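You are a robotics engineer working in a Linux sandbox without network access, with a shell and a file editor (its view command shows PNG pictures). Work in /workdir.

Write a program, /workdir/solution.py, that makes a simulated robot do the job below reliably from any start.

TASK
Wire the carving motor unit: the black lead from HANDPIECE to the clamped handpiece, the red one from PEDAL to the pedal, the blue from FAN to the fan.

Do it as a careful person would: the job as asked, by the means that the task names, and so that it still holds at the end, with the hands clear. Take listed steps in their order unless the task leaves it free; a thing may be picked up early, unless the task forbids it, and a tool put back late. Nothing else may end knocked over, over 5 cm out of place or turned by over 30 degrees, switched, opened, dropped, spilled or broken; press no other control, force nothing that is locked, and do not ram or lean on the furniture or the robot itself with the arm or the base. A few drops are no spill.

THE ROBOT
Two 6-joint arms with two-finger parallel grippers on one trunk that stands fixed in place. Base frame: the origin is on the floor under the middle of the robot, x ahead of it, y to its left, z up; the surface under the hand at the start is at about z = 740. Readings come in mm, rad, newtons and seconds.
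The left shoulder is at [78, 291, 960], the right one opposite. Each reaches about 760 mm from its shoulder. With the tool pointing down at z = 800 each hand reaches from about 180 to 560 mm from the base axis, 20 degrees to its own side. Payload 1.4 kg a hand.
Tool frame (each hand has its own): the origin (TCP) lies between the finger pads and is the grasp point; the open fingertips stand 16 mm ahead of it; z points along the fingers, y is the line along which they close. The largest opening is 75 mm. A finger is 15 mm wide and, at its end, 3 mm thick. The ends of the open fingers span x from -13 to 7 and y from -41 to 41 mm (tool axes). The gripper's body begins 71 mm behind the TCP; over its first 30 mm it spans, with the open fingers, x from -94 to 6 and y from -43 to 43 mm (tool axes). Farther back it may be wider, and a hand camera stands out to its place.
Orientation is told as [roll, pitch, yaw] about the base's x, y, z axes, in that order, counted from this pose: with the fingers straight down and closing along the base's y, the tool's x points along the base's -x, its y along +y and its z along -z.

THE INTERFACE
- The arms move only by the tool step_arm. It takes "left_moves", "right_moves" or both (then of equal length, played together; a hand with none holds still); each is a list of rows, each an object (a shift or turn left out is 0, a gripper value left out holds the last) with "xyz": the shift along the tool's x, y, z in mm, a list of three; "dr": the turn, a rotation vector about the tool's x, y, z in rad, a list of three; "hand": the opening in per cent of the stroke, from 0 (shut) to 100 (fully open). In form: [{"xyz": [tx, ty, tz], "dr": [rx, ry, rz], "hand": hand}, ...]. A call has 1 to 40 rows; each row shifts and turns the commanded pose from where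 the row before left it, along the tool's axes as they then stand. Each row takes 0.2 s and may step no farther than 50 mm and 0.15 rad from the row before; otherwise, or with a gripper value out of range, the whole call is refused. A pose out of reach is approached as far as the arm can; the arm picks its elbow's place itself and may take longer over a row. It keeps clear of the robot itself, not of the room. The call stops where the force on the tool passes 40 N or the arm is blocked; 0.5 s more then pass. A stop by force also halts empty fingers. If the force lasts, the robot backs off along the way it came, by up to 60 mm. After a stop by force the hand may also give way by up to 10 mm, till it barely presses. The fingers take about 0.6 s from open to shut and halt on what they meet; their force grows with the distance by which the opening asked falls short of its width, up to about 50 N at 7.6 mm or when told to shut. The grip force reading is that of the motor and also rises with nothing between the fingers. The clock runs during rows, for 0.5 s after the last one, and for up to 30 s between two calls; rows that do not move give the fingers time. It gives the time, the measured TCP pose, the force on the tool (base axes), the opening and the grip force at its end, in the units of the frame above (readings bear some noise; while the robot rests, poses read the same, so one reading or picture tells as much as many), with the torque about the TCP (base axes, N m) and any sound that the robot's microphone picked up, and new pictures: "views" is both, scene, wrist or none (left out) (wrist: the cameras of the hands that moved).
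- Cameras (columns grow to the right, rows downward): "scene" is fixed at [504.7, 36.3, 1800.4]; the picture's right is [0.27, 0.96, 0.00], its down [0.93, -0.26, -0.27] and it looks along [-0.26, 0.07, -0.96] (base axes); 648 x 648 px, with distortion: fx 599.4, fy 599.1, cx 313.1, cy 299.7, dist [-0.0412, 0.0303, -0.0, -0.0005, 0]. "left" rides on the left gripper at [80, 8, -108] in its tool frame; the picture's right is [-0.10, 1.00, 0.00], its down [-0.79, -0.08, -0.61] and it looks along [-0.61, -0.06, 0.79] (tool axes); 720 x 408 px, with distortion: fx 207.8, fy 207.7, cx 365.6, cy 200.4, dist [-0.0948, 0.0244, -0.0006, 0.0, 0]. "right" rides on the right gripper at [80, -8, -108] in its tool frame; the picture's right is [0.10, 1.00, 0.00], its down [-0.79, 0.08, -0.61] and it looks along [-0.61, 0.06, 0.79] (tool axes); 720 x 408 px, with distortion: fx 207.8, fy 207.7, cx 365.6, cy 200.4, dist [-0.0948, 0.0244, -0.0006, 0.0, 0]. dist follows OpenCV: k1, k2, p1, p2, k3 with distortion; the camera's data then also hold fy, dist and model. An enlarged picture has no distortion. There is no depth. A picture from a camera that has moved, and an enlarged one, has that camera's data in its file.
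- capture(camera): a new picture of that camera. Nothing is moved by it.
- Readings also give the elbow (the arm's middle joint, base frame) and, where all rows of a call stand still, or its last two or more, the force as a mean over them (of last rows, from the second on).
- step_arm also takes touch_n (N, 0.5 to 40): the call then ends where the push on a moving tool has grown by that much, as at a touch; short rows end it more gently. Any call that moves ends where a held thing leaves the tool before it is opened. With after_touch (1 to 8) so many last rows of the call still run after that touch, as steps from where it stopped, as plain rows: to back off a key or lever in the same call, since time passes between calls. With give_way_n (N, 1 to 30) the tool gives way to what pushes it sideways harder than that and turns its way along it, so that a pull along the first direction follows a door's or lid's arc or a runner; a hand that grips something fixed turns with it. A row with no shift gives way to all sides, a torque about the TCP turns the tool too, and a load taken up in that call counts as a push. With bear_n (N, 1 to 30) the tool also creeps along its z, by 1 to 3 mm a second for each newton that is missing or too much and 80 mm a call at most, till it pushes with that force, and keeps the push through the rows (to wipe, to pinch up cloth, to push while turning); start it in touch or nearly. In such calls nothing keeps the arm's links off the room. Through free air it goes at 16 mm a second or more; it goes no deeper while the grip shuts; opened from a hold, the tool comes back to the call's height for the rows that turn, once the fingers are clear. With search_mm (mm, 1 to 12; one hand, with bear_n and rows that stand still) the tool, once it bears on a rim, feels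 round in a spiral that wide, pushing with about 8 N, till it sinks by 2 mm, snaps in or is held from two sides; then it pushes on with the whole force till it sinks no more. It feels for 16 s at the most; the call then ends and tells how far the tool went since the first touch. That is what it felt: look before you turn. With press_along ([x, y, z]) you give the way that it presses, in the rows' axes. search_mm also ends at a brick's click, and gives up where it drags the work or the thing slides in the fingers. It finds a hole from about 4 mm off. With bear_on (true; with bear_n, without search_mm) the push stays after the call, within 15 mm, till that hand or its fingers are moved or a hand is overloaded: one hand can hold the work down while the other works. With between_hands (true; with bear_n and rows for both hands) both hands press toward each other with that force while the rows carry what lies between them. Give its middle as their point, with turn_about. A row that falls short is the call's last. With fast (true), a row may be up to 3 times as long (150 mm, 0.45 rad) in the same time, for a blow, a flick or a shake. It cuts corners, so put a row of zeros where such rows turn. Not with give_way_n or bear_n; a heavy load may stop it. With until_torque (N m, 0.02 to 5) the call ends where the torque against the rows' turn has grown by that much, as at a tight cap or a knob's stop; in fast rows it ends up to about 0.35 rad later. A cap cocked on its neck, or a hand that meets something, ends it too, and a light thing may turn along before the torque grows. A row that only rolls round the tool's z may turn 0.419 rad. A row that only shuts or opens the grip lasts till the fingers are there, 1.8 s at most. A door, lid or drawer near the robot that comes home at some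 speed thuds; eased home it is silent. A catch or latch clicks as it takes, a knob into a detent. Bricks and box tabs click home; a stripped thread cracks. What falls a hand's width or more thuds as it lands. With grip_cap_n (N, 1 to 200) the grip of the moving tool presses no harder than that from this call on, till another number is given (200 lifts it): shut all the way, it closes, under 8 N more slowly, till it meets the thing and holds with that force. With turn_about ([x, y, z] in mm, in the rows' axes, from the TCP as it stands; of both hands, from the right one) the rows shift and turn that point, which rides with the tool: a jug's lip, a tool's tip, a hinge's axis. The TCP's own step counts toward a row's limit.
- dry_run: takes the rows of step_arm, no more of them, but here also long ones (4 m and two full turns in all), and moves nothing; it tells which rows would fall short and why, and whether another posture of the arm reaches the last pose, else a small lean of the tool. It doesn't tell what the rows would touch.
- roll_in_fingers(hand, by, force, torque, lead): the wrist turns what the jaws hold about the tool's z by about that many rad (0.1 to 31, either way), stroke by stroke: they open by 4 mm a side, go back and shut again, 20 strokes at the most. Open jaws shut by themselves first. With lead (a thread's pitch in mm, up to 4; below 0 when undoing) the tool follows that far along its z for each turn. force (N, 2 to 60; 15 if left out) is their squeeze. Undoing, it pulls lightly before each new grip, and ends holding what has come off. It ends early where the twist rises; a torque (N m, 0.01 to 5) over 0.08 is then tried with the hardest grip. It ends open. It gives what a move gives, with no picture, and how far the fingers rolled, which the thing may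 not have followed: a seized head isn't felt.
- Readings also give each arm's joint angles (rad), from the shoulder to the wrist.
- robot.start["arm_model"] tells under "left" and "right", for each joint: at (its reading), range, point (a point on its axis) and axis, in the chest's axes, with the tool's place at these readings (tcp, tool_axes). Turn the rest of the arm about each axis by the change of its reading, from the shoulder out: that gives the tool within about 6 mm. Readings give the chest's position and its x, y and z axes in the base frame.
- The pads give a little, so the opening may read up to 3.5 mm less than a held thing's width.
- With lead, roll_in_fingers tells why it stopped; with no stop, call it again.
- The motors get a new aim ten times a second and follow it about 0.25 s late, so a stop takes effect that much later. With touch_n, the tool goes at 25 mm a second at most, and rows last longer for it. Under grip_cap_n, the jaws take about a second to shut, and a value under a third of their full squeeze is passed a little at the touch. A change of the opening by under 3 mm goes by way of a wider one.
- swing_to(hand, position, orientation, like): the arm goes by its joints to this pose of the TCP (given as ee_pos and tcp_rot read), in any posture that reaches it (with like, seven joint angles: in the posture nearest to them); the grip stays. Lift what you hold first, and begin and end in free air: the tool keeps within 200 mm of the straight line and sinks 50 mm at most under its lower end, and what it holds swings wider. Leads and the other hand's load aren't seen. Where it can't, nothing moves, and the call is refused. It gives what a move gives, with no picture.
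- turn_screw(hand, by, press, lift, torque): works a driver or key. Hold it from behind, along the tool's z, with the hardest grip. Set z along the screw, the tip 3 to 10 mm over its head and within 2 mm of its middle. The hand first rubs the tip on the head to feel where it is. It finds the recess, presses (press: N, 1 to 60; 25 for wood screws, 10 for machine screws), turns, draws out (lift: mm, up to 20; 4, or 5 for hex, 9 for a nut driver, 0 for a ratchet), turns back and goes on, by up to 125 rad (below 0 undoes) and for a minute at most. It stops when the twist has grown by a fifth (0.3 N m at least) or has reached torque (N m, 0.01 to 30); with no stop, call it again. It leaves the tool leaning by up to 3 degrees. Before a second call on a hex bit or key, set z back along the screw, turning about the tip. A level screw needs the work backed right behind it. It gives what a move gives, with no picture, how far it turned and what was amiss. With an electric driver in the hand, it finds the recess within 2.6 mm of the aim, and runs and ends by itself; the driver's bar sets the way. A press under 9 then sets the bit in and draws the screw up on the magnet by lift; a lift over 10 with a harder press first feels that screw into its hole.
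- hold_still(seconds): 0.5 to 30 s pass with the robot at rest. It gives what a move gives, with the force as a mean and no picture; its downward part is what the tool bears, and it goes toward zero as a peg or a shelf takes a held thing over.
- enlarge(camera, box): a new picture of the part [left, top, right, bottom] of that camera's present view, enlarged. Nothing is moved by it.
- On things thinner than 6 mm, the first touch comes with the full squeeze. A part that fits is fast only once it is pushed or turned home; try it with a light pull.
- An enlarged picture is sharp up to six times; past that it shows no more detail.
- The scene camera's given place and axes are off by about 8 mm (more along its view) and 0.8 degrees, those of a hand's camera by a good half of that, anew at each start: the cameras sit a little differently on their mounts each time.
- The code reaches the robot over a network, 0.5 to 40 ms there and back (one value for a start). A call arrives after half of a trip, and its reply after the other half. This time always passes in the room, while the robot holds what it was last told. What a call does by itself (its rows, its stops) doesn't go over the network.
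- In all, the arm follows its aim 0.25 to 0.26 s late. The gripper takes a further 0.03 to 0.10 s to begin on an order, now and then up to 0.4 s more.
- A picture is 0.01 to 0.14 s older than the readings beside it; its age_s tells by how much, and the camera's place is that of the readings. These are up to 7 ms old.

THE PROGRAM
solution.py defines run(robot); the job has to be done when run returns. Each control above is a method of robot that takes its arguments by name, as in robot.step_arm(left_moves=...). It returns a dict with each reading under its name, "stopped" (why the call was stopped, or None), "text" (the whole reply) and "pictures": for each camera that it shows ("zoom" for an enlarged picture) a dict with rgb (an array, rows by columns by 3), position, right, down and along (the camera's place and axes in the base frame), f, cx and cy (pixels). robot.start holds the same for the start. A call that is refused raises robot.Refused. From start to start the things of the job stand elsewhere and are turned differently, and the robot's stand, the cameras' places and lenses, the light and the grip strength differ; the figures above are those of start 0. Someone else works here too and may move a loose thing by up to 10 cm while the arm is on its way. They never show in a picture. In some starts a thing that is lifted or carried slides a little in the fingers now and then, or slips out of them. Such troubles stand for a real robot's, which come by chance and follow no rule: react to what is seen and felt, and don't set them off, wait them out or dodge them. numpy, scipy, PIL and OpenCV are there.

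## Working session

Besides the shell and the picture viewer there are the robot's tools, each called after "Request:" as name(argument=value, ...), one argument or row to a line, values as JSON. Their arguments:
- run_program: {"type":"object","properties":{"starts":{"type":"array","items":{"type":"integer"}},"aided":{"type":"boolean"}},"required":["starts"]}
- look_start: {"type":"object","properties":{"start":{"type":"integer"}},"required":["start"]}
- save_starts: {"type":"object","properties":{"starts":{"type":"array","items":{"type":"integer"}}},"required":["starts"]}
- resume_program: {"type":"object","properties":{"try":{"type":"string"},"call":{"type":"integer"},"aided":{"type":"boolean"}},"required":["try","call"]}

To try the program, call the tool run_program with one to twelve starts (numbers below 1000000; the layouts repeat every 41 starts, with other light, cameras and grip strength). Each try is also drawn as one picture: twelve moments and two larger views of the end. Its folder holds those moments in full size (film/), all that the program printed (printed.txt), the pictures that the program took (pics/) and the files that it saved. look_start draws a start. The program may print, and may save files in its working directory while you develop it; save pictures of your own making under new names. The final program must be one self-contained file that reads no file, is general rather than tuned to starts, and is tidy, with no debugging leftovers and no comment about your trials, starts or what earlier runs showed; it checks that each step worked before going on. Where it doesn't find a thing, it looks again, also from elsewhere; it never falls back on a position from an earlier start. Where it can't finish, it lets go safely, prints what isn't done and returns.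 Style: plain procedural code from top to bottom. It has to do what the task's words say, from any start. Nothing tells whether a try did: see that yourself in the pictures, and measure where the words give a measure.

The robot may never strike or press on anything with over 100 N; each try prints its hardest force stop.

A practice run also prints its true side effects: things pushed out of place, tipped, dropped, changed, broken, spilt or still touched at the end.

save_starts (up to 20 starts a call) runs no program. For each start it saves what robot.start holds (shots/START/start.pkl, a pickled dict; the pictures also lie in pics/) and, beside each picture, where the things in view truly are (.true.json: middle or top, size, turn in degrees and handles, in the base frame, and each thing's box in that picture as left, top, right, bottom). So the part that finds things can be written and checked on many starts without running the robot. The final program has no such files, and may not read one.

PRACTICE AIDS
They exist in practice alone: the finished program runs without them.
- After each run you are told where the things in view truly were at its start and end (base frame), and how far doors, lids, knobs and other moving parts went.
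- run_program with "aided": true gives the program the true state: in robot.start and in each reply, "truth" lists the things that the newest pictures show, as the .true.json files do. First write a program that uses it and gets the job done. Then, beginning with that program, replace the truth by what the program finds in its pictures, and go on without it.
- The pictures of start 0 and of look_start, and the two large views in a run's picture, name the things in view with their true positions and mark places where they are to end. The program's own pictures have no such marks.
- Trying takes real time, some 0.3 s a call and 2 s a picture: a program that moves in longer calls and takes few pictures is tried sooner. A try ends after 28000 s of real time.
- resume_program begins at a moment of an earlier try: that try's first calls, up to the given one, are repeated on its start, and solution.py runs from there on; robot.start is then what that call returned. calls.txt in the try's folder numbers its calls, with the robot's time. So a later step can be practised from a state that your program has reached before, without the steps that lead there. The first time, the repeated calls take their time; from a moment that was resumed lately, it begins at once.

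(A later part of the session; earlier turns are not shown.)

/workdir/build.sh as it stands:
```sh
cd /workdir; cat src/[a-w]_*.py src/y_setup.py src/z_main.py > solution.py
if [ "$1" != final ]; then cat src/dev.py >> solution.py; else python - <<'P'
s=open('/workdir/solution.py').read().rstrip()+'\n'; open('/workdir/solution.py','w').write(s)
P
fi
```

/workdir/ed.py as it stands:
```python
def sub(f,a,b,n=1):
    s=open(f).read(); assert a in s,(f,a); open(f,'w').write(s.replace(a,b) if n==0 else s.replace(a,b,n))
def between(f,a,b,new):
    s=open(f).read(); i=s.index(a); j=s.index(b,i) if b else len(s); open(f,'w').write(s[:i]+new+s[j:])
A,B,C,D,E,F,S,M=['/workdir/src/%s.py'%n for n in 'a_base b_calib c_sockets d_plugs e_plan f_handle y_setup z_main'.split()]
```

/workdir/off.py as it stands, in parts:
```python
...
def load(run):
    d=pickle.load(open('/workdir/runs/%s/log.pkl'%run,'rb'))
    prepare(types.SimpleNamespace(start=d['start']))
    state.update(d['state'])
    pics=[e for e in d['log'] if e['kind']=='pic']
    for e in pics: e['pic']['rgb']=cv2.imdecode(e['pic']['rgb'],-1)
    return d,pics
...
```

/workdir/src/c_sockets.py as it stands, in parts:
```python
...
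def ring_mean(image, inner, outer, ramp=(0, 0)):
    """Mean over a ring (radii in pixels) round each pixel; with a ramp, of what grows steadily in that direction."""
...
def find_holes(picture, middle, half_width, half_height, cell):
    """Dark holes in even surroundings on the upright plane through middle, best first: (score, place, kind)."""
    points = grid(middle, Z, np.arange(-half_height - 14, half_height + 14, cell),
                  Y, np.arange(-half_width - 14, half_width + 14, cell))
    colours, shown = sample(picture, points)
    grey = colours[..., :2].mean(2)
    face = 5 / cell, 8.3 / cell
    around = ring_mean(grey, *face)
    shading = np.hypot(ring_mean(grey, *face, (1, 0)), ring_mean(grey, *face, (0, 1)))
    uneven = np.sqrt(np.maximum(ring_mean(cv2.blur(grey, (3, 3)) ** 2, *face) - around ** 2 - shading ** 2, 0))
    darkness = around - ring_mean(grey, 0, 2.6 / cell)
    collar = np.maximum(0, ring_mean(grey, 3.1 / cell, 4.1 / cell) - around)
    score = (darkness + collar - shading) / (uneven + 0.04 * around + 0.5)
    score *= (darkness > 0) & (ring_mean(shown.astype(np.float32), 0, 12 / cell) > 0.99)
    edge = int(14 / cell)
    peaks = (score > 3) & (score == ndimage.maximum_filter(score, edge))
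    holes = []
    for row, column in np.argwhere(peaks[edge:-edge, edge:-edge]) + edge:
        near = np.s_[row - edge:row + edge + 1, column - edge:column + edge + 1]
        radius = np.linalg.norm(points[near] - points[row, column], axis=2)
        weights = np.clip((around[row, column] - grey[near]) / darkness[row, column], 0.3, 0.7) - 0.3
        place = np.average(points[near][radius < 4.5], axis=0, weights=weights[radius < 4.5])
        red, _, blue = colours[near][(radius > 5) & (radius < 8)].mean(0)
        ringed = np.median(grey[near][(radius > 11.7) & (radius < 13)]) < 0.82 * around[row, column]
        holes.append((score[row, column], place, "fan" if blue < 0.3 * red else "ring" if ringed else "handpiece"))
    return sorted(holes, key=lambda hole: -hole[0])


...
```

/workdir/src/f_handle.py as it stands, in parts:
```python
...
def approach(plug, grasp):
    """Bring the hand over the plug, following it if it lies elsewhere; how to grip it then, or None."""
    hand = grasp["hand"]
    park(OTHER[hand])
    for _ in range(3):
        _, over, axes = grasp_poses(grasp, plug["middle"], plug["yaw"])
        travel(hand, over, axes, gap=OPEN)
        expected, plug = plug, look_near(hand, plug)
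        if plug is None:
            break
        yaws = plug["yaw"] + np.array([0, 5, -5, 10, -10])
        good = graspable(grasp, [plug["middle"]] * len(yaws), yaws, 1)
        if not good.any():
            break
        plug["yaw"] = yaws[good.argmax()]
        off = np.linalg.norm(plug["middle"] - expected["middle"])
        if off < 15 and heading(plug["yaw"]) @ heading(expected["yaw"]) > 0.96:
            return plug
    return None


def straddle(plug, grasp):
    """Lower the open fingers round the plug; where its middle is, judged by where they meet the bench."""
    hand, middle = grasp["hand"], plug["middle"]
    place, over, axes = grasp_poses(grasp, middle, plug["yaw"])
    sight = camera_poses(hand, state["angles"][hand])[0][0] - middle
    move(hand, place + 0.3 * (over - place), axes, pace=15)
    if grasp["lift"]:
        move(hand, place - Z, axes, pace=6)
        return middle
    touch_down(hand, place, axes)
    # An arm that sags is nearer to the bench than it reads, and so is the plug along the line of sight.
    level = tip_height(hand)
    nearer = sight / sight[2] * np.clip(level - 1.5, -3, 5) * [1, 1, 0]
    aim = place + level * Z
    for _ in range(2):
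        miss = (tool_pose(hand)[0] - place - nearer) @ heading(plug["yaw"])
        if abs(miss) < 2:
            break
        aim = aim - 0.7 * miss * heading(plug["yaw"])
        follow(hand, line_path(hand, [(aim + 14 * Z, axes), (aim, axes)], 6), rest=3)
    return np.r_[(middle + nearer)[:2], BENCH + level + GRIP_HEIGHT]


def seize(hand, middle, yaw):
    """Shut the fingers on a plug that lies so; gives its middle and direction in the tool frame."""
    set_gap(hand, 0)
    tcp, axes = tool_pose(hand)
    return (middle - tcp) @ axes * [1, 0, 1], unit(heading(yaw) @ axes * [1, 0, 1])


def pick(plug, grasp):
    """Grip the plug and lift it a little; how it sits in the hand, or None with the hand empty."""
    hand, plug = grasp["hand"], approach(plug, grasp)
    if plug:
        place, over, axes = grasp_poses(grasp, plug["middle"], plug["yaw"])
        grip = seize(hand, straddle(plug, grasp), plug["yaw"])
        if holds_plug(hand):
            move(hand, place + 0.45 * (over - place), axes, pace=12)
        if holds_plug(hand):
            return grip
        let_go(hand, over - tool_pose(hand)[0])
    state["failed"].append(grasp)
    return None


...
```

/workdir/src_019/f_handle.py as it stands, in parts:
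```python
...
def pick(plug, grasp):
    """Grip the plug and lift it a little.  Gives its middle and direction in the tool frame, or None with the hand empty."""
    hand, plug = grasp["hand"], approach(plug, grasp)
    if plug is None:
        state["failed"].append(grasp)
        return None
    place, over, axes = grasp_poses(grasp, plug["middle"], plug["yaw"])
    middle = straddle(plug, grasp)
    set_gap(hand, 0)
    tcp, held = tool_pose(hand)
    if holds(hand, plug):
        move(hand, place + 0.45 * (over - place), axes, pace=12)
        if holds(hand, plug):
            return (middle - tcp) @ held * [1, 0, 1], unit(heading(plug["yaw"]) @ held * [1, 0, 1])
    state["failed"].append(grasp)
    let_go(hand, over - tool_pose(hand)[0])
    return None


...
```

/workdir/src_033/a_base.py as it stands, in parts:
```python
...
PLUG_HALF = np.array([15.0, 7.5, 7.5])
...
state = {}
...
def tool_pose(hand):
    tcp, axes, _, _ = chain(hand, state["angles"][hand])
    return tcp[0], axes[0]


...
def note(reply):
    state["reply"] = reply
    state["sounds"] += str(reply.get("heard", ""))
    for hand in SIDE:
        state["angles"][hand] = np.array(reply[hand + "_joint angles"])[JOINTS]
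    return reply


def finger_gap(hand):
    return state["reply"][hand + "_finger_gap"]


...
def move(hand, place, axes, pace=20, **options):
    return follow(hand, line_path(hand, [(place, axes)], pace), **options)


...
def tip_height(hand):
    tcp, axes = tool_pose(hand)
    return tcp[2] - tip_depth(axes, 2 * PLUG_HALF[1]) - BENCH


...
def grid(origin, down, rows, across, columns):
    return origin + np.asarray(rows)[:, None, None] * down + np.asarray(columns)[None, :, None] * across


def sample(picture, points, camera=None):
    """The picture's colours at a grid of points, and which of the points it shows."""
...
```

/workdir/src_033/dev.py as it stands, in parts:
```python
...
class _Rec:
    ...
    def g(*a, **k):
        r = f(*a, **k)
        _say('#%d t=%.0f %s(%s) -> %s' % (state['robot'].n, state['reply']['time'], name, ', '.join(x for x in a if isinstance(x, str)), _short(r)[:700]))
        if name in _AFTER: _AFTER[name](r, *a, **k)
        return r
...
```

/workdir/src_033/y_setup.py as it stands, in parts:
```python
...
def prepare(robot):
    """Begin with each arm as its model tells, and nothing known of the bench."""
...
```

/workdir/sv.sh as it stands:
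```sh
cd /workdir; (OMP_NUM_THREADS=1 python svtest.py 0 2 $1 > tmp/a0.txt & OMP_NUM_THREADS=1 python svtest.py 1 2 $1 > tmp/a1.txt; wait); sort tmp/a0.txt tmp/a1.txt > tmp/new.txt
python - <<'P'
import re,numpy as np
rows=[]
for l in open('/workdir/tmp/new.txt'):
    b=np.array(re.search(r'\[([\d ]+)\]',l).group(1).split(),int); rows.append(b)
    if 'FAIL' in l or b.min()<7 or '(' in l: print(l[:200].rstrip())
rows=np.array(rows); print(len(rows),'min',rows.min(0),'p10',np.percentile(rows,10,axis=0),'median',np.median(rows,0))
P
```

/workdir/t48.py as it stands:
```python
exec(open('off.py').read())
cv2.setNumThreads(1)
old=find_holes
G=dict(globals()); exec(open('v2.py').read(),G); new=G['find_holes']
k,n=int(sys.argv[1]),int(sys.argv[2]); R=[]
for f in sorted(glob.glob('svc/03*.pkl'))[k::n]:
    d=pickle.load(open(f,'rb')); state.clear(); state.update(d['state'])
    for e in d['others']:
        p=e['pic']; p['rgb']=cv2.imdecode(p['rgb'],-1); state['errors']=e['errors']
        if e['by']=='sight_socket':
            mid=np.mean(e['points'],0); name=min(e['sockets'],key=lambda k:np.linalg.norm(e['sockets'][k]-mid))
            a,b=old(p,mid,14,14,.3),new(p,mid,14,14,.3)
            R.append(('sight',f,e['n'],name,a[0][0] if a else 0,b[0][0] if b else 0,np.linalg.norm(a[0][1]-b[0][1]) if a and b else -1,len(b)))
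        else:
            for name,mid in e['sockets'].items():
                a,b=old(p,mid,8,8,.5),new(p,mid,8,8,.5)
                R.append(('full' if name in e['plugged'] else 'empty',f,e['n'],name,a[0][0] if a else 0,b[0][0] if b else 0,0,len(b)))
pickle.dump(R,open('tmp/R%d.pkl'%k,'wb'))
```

View /workdir/tmp/m.png

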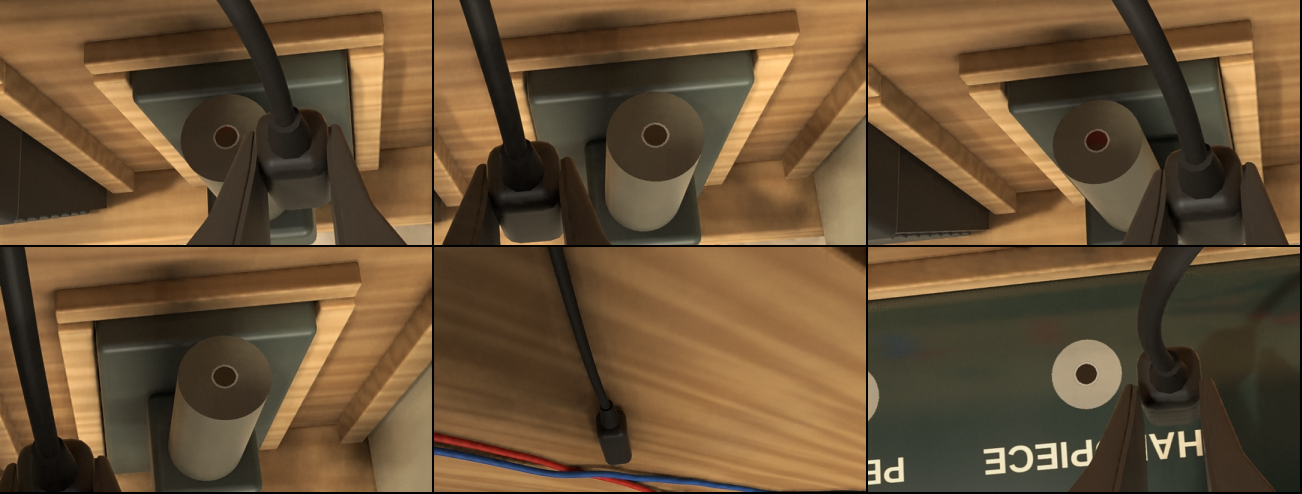

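```bash
cd /workdir && cat src/devtrace.py && cat > t51.py <<'EOF'
exec(open('off.py').read())
import re
R=[]
for f in sorted(glob.glob('runs/03[0-5]*/log.pkl')):
    run=f.split('/')[1]
    d=pickle.load(open(f,'rb')); prepare(types.SimpleNamespace(start=d['start']))
    calls={e['n']:e for e in d['log'] if e['kind']=='call'}
    tr=open('runs/%s/trace.txt'%run).read().split('\n'); last=None
    for l in tr:
        m=re.match(r'#(\d+) t=\d+ look_near\((\w+)\) -> .*middle:\[(.*?)\],yaw:(.*)}',l)
        if m: last=(int(m[1]),m[2],np.array(m[3].split(),float),float(m[4]))
        m=re.match(r'#(\d+) t=\d+ straddle',l)
        if m:
            n0,hand,mid,yaw=last; n1=int(m[1]); out=[]
            for n in (n0+1,n1,n1+1):
                e=calls[n]; state['errors']=e['errors']; note(e['reply']); p,a=tool_pose(hand)
                out+=[(p+a[:,2]*14-mid)@a[:,1],tip_height(hand)]
            R.append((run,n0,n1-n0,*out,finger_gap(hand)))
for sel,name in ((lambda r:r[2]>2,'plugging'),(lambda r:r[2]==2,'shift')):
    A=np.array([r[3:] for r in R if sel(r)]); print(name,len(A)); print(np.percentile(A,[0,1,5,25,50,75,95,99,100],axis=0).T)
for r in R:
    if r[2]>2 and (abs(r[3])>4 or r[6]>6.5): print(r[:3],np.array(r[3:]))
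EOF
python t51.py
```

```text
def _true(colour, near):
    L = [t for t in state['robot'].truth or [] if t['name'] == colour + ' plug']
    return min(L, key=lambda t: np.linalg.norm(np.array(t['centre']) - near)) if L else None
def _tsock():
    h = state['sockets']['HANDPIECE']; x0 = round((h[0] + 62.5 - 21) / 50) * 50 + 21; y0 = round((h[1] - 10) / 50) * 50 + 10
    return {k: np.array(v) for k, v in dict(HANDPIECE=(x0-62.5,y0,780),PEDAL=(x0-62.5,y0-78,780),FAN=(x0-62.5,y0+78,780),handpiece=(x0-96.5,y0-210,785),pedal=(x0-72.5,y0-350,764),fan=(x0-47.5,y0+225,772)).items()}
def _after_look(r, hand, plug, *a):
    t = _true(plug['colour'], plug['middle'])
    if t: _say('      true', t['centre'], t['tilt'], 'err', None if r is None else r['middle'] - t['centre'])
def _after_line(r, hand, tip, target, axes):
    name = min(state['sockets'], key=lambda n: np.linalg.norm(state['sockets'][n] - target))
    e = dict(kind='aim', n=state['robot'].n, name=name, hand=hand, tip=tip, target=target, pose=tool_pose(hand), true=None, tsock=_tsock()[name], sock=state['sockets'][name])
    if state['robot'].truth:
        shoot(hand, corners(target, [30, 30, 20]))
        t = e['true'] = _true([c for c, p in LEADS.items() if name in p][0], target)
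        if t: _say('      true tip', np.array(t['centre']) + [25, 0, 0] - _tsock()[name], t['tilt'], 'model', pin_place(hand, tip) - state['sockets'][name])
    _LOG.append(e)
def _after_press(r, hand, tip, hole, axes):
    aim = [e for e in _LOG if e['kind'] == 'aim'][-1]; r = aim['ok'] = 'snap' in ''.join(str(e['reply'].get('heard', '')) for e in _LOG if e['kind'] == 'call' and e['n'] > aim['n']).split('pop')[-1]
    calls = [e for e in _LOG if e['kind'] == 'call' and e['n'] > aim['n'] and e['name'] == 'step_arm']
    tcp, ax, _, _ = chain(hand, np.array([c['reply'][hand + '_joint angles'] for c in calls])[:, JOINTS])
    aim['path'] = tcp + ax @ tip - hole
    _say('      path', ' '.join('%.1f,%.0f,%.0f%s' % (*p, '*' * ('heard' in c['reply'])) for p, c in zip(aim['path'], calls)))
def _after_gap(r, hand, gap):
    tcp, axes = tool_pose(hand)
    _say('      pose', _short((tcp, axes)), 'tip z %.1f' % (tcp[2] - tip_depth(axes, 14) - BENCH))
def _after_pick(r, plug, grasp): _say('      grasp', list(grasp.values()))
_AFTER.update(pick=_after_pick, look_near=_after_look, line_up=_after_line, press_home=_after_press, set_gap=_after_gap)
for _n in 'survey_sockets map_bench look_near sight_socket next_socket plan_shift straddle landing_spot hoist unplug pick line_up press_home set_gap'.split(): _trace(_n)
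def _verdict(robot):
    aims = [e for e in _LOG if e['kind'] == 'aim']
    print('t=%.0f' % state['reply']['time'], 'maps', sum(e['kind'] == 'pic' and e['by'] == 'map_bench' for e in _LOG) // 2, 'presses', [sum(e['name'] == n for e in aims) for n in ORDER])
plugging 251
[[-5.7 -3.5 -1.9 -0.9 -0.   0.8  2.5  3.7  5.6]
 [16.1 18.7 20.1 21.4 22.2 23.5 26.5 29.5 30.7]
 [-6.2 -5.  -1.9 -0.8 -0.1  0.8  2.   3.9  4.7]
 [-1.3 -0.4  0.1  0.9  1.6  2.5  5.9  8.8 12.4]
 [-5.7 -4.6 -2.3 -1.  -0.2  0.5  1.6  2.8  4.4]
 [-0.9 -0.3  0.1  0.9  1.7  2.6  6.3  8.1 12.4]
 [13.6 13.9 13.9 14.  14.1 14.2 14.3 14.3 14.3]]
shift 118
[[ -4.8  -4.5  -3.4  -0.8   0.3   1.4   2.8   3.1   3.8]
 [ 20.5  21.1  22.9  25.1  26.8  27.9  30.1  31.8  33.5]
 [ -4.6  -3.6  -2.3  -0.8   0.    0.8   2.1   2.9   3.1]
 [  0.6   1.3   1.8   2.8   3.6   4.9   9.2  14.5  16.5]
 [-11.5 -10.8  -5.4  -1.4  -0.2   0.7   2.    3.    3.1]
 [  0.6   1.2   1.7   2.7   3.5   5.2   9.4  12.8  14.3]
 [ 13.7  13.7  13.8  13.9  14.   14.1  14.3  15.9  19.8]]
('030_start83', 62, 5) [-0.6 30.4  0.1  7.2  0.6  7.4 14.3]
('031_start44', 64, 6) [-1.9 28.7  1.2  7.5 -0.9  7.8 14. ]
('031_start85', 66, 6) [-1.2 24.   3.4  8.9 -0.1  8.1 14.1]
('031_start91', 220, 4) [ 5.6 17.   2.   1.1  0.5  1.8 14.1]
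('032_start124', 63, 6) [ 0.3 30.2  0.4  9.5  0.8  7.9 14.2]
('032_start95', 62, 5) [-4.4 28.5  0.   7.2 -0.5  8.2 14.1]
('035_start110', 63, 6) [ 0.9 25.5  0.5  6.6  1.1  6.7 14. ]
('035_start110', 96, 5) [-5.7 22.2 -2.3 12.4 -2.3 12.4 13.6]
('035_start110', 360, 5) [ 4.1 20.1 -1.9  1.3 -1.5  1.  14. ]
('035_start71', 62, 5) [ 1.9 27.9  0.9  8.7  0.6  8.2 14.2]
```

```bash
cd /workdir && cat > v4.py <<'EOF'
def find_holes(picture, middle, half_width, half_height, cell):
    """Dark holes in even surroundings on the upright plane through middle, best first: (score, place, kind)."""
    points = grid(middle, Z, np.arange(-half_height - 14, half_height + 14, cell),
                  Y, np.arange(-half_width - 14, half_width + 14, cell))
    colours, shown = sample(picture, points)
    grey = colours[..., :2].mean(2)
    face = 5 / cell, 8.3 / cell
    around = ring_mean(grey, *face)
    shading = np.hypot(ring_mean(grey, *face, (1, 0)), ring_mean(grey, *face, (0, 1)))
    uneven = np.sqrt(np.maximum(ring_mean(cv2.blur(grey, (3, 3)) ** 2, *face) - around ** 2 - shading ** 2, 0))
    inside, collar = ring_mean(grey, 0, 2.6 / cell), ring_mean(grey, RI / cell, RO / cell)
    score = (np.maximum(around, collar) - inside - shading) / (uneven + 0.04 * around + 0.5)
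    score *= ring_mean(shown.astype(np.float32), 0, 12 / cell) > 0.99
    rim = collar - ring_mean(grey, 1.8 / cell, 2.7 / cell)
    edge = int(14 / cell)
    peaks = (score > 3) & (score == ndimage.maximum_filter(score, edge))
    holes = []
    for row, column in np.argwhere(peaks[edge:-edge, edge:-edge]) + edge:
        near = np.s_[row - edge:row + edge + 1, column - edge:column + edge + 1]
        radius = np.linalg.norm(points[near] - points[row, column], axis=2)
        fits = rim[near][radius < 2]
        place = points[near][radius < 2][fits >= np.percentile(fits, 92)].mean(0)
        red, _, blue = colours[near][(radius > 5) & (radius < 8)].mean(0)
        ringed = np.median(grey[near][(radius > 11.7) & (radius < 13)]) < 0.82 * around[row, column]
        holes.append((score[row, column], place, "fan" if blue < 0.3 * red else "ring" if ringed else "handpiece"))
    return sorted(holes, key=lambda hole: -hole[0])
RI,RO=2.9,3.7
EOF
python - <<'EOF'
exec(open('/workdir/off.py').read())
d=pickle.load(open('svc/035_start110.pkl','rb')); state.clear(); state.update(d['state'])
exec(open('v4.py').read())
for e in d['others']:
    if e['n'] in (78,80,82,84,110,374):
        p=e['pic']; p['rgb']=cv2.imdecode(p['rgb'],-1); state['errors']=e['errors']; mid=np.mean(e['points'],0)
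        h=find_holes(p,mid,14,14,.3); print(e['n'],[(round(float(a),1),b-mid) for a,b,c in h])
        if h:
            P=grid(h[0][1],Z,np.arange(-6,6,.1),Y,np.arange(-6,6,.1)); g=sample(p,P)[0][...,:2].mean(2); r=np.linalg.norm(P-h[0][1],axis=2)
            print([int(g[abs(r-q)<.1].mean()) for q in np.arange(1.6,5,.2)])
EOF
sed -i 's/v2.py/v4.py/' t48.py; cat > t48.sh <<'EOF'
(OMP_NUM_THREADS=1 python t48.py 0 2 & OMP_NUM_THREADS=1 python t48.py 1 2; wait); python - <<'P'
import pickle,numpy as np
R=pickle.load(open('/workdir/tmp/R0.pkl','rb'))+pickle.load(open('/workdir/tmp/R1.pkl','rb'))
for kind in ('sight','empty'):
    for name in ['HANDPIECE','handpiece','pedal','fan']:
        r=np.array([x[4:] for x in R if x[0]==kind and x[3]==name])
        print(kind,name,len(r),'old',np.percentile(r[:,0],[2,10,25,50,75]).round(1),'new',np.percentile(r[:,1],[2,10,25,50,75]).round(1),'d',np.percentile(r[:,2],[50,95,100]).round(2),'n',r[:,3].max())
print([x for x in R if x[0]=='full' and x[5]>0])
P
EOF
sh t48.sh
```

```text
78 [(3.5, array([0. , 3.4, 4.8]))]
[32, 33, 33, 33, 33, 33, 32, 35, 54, 80, 88, 73, 56, 51, 52, 52, 52]
80 [(4.5, array([0. , 3.4, 4.4]))]
[39, 39, 40, 39, 39, 39, 39, 39, 57, 93, 112, 102, 77, 64, 63, 63, 63]
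82 [(5.2, array([0. , 4. , 6.1]))]
[33, 33, 33, 32, 32, 32, 31, 35, 60, 91, 98, 81, 63, 57, 57, 57, 57]
84 [(4.1, array([0. , 4.3, 2.9]))]
[35, 35, 35, 35, 35, 36, 35, 35, 49, 80, 102, 96, 74, 59, 57, 58, 58]
110 [(16.5, array([0. , 0.3, 1. ]))]
[45, 45, 45, 45, 45, 45, 43, 47, 89, 157, 183, 170, 158, 163, 166, 166, 166]
374 [(17.4, array([ 0. , -2.6, -0.2]))]
[36, 36, 35, 35, 35, 35, 34, 37, 78, 142, 167, 155, 147, 155, 160, 161, 161]
sight HANDPIECE 84 old [ 0.   0.  10.4 13.2 15. ] new [ 0.   0.  10.4 13.2 15. ] d [0.07 0.18 0.3 ] n 1.0
sight handpiece 90 old [ 0.   4.5  6.6 14.3 17.2] new [ 0.   4.   5.3 11.5 13.3] d [0.06 0.16 1.22] n 1.0
sight pedal 85 old [ 0.   0.  11.4 13.9 15.1] new [ 0.   0.  11.4 13.9 15.1] d [0.06 0.17 0.56] n 1.0
sight fan 80 old [ 0.   0.  10.5 14.4 15.2] new [ 0.   0.  10.5 14.4 15.2] d [0.07 0.26 0.71] n 1.0
empty HANDPIECE 246 old [ 0.   0.   9.5 11.8 13.7] new [ 0.   0.   9.5 11.8 13.7] d [0. 0. 0.] n 1.0
empty handpiece 204 old [0.  0.  0.  4.2 5.6] new [0.  0.  0.  4.1 5.6] d [0. 0. 0.] n 1.0
empty pedal 366 old [ 0.   0.   0.   0.  10.8] new [ 0.   0.   0.   0.  10.8] d [0. 0. 0.] n 1.0
empty fan 584 old [ 0.   0.   4.7 10.4 12.2] new [ 0.   0.   4.7 10.4 12.2] d [0. 0. 0.] n 1.0
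[]
```

```bash
cd /workdir && sed -i 's/RI,RO=2.9,3.7/RI,RO=3.2,4.0/; s/1.8 \/ cell, 2.7/2 \/ cell, 3/' v4.py && sh t48.sh && sh sv.sh v4.py
```

```text
sight HANDPIECE 84 old [ 0.   0.  10.4 13.2 15. ] new [ 0.   0.  10.4 13.2 15. ] d [0.04 0.13 0.17] n 1.0
sight handpiece 90 old [ 0.   4.5  6.6 14.3 17.2] new [ 0.   5.   7.3 15.6 18.5] d [0.03 0.19 1.53] n 1.0
sight pedal 85 old [ 0.   0.  11.4 13.9 15.1] new [ 0.   0.  11.4 13.9 15.1] d [0.03 0.09 0.56] n 1.0
sight fan 80 old [ 0.   0.  10.5 14.4 15.2] new [ 0.   0.  10.5 14.4 15.2] d [0.03 0.16 0.49] n 1.0
empty HANDPIECE 246 old [ 0.   0.   9.5 11.8 13.7] new [ 0.   0.   9.5 11.8 13.7] d [0. 0. 0.] n 1.0
empty handpiece 204 old [0.  0.  0.  4.2 5.6] new [0.  0.  0.  4.2 5.6] d [0. 0. 0.] n 1.0
empty pedal 366 old [ 0.   0.   0.   0.  10.8] new [ 0.   0.   0.   0.  10.8] d [0. 0. 0.] n 1.0
empty fan 584 old [ 0.   0.   4.7 10.4 12.2] new [ 0.   0.   4.7 10.4 12.2] d [0. 0. 0.] n 1.0
[]
025_start45 OK [15 14 15 11 14 17] 22  [('handpiece', 3.5, [343, 469, 786])]
030_start86 OK [14 14 14 13 14 15] 22  [('handpiece', 3.0, [344, 472, 787])]
030_start96 OK [13 14 13  6 11 13] 24
032_start127 OK [14 14 14  6 12 15] 21
035_start112 OK [15 15 16 12 16 17] 21  [('handpiece', 3.1, [355, 470, 786])]
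035_start138 OK [19 19 16 21 19 18] 20  [('handpiece', 3.1, [411, 311, 786])]
86 min [13 14 13  6 10 13] p10 [14. 15. 14.  7. 12. 14.] median [16.  16.  16.  13.5 15.  16. ]
```

```bash
cd /workdir && python - <<'EOF'
exec(open('ed.py').read())
between(C,'    darkness = around','    edge = int(14','''    inside, collar = ring_mean(grey, 0, 2.6 / cell), ring_mean(grey, 3.2 / cell, 4 / cell)
    score = (np.maximum(around, collar) - inside - shading) / (uneven + 0.04 * around + 0.5)
    score *= ring_mean(shown.astype(np.float32), 0, 12 / cell) > 0.99
    rim = collar - ring_mean(grey, 2 / cell, 3 / cell)
''')
between(C,'        weights = np.clip((around','        red, _, blue','''        fits = rim[near][radius < 2]
        place = points[near][radius < 2][fits >= np.percentile(fits, 92)].mean(0)
''')
sub(F,'''where its middle is, judged by where they meet the bench."""''','''its middle, judged by where they meet the bench, or None."""''')
sub(F,'''    move(hand, place + 0.3 * (over - place), axes, pace=15)
    if grasp["lift"]:''','''    for _ in range(3):
        move(hand, place + 0.3 * (over - place), axes, pace=15)
        if abs((tool_pose(hand)[0] - place) @ axes[:, 1]) < 3:
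            break
    if grasp["lift"]:''')
sub(F,'''    # An arm that sags is nearer to the bench than it reads, and so is the plug along the line of sight.
    level = tip_height(hand)
''','''    level = tip_height(hand)
    if level > 2 * PLUG_HALF[2] - 2:
        return None
    # An arm that sags is nearer to the bench than it reads, and so is the plug along the line of sight.
''')
sub(F,'''        grip = seize(hand, straddle(plug, grasp), plug["yaw"])
''','''        middle = straddle(plug, grasp)
        grip = None if middle is None else seize(hand, middle, plug["yaw"])
''')
EOF
grep -h straddle runs/03[0-5]*/trace.txt | sed 's/.*\[ *//; s/\]//' | awk '{print int($3-745.5)}' | sort -n | uniq -c | tr '\n' ';'; sh sv.sh | tail -1; sh build.sh; python -c "import solution"; cat chk.py | head -40
```

```text
      2 -1;     72 0;     87 1;    168 2;     19 3;      6 4;      4 5;      4 6;      3 7;      2 8;      1 9;      1 16;86 min [13 14 13  6 10 13] p10 [14. 15. 14.  7. 12. 14.] median [16.  16.  16.  13.5 15.  16. ]
# chk.py RUN : per start: sounds, stops, shifts, failed picks, loose plugs' nearest approach to the front edge, landing errors
import sys,re
exec(open('off.py').read())
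for r in sorted(glob.glob('runs/%s_*'%sys.argv[1])):
    s=int(r.split('start')[1]); T=open(r+'/trace.txt').read(); d=pickle.load(open(r+'/log.pkl','rb')); edge=d['state']['bench'][0][0]
    M=[e for e in d['log'] if e['kind']=='pic' and e['by']=='map_bench']; line=''
    for k in range(1,len(M)//2):
        P=[(c,p) for e in M[2*k:2*k+2] for c,p in true_plugs(e['truth'] or []) if not set(LEADS[c])&set(e['plugged'])]
        if P: line+=' '+'/'.join('%s%d'%(c[-1],min(p[0] for cc,p in P if cc==c)-edge) for c in ('red','blue') if any(cc==c for cc,_ in P))
    land=[]
    for n,name,v in re.findall(r'#(\d+) t=\d+ landing_spot\((\w+)\) -> \[(.*?)\]',T):
        v=np.array(v.split(),float); nx=[e for e in M if e['n']>int(n)][:2]
        P=[p for e in nx for c,p in true_plugs(e['truth'] or []) if name in LEADS[c] and p[2]<758]
        land.append('%s%s'%(name[0],min((p-v for p in P),key=np.linalg.norm)[:2].round().astype(int) if P else '?'))
    print(s,s%41,'maps',len(M)//2,'shift',T.count('plan_shift'),'miss',T.count('pick() -> None'),'nopress',len(re.findall(r'press_home.*False',T)),{w:T.count(w) for w in ('pop','thud','unplug','out of reach','touch') if w in T} or '',line,' '.join(land))
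```

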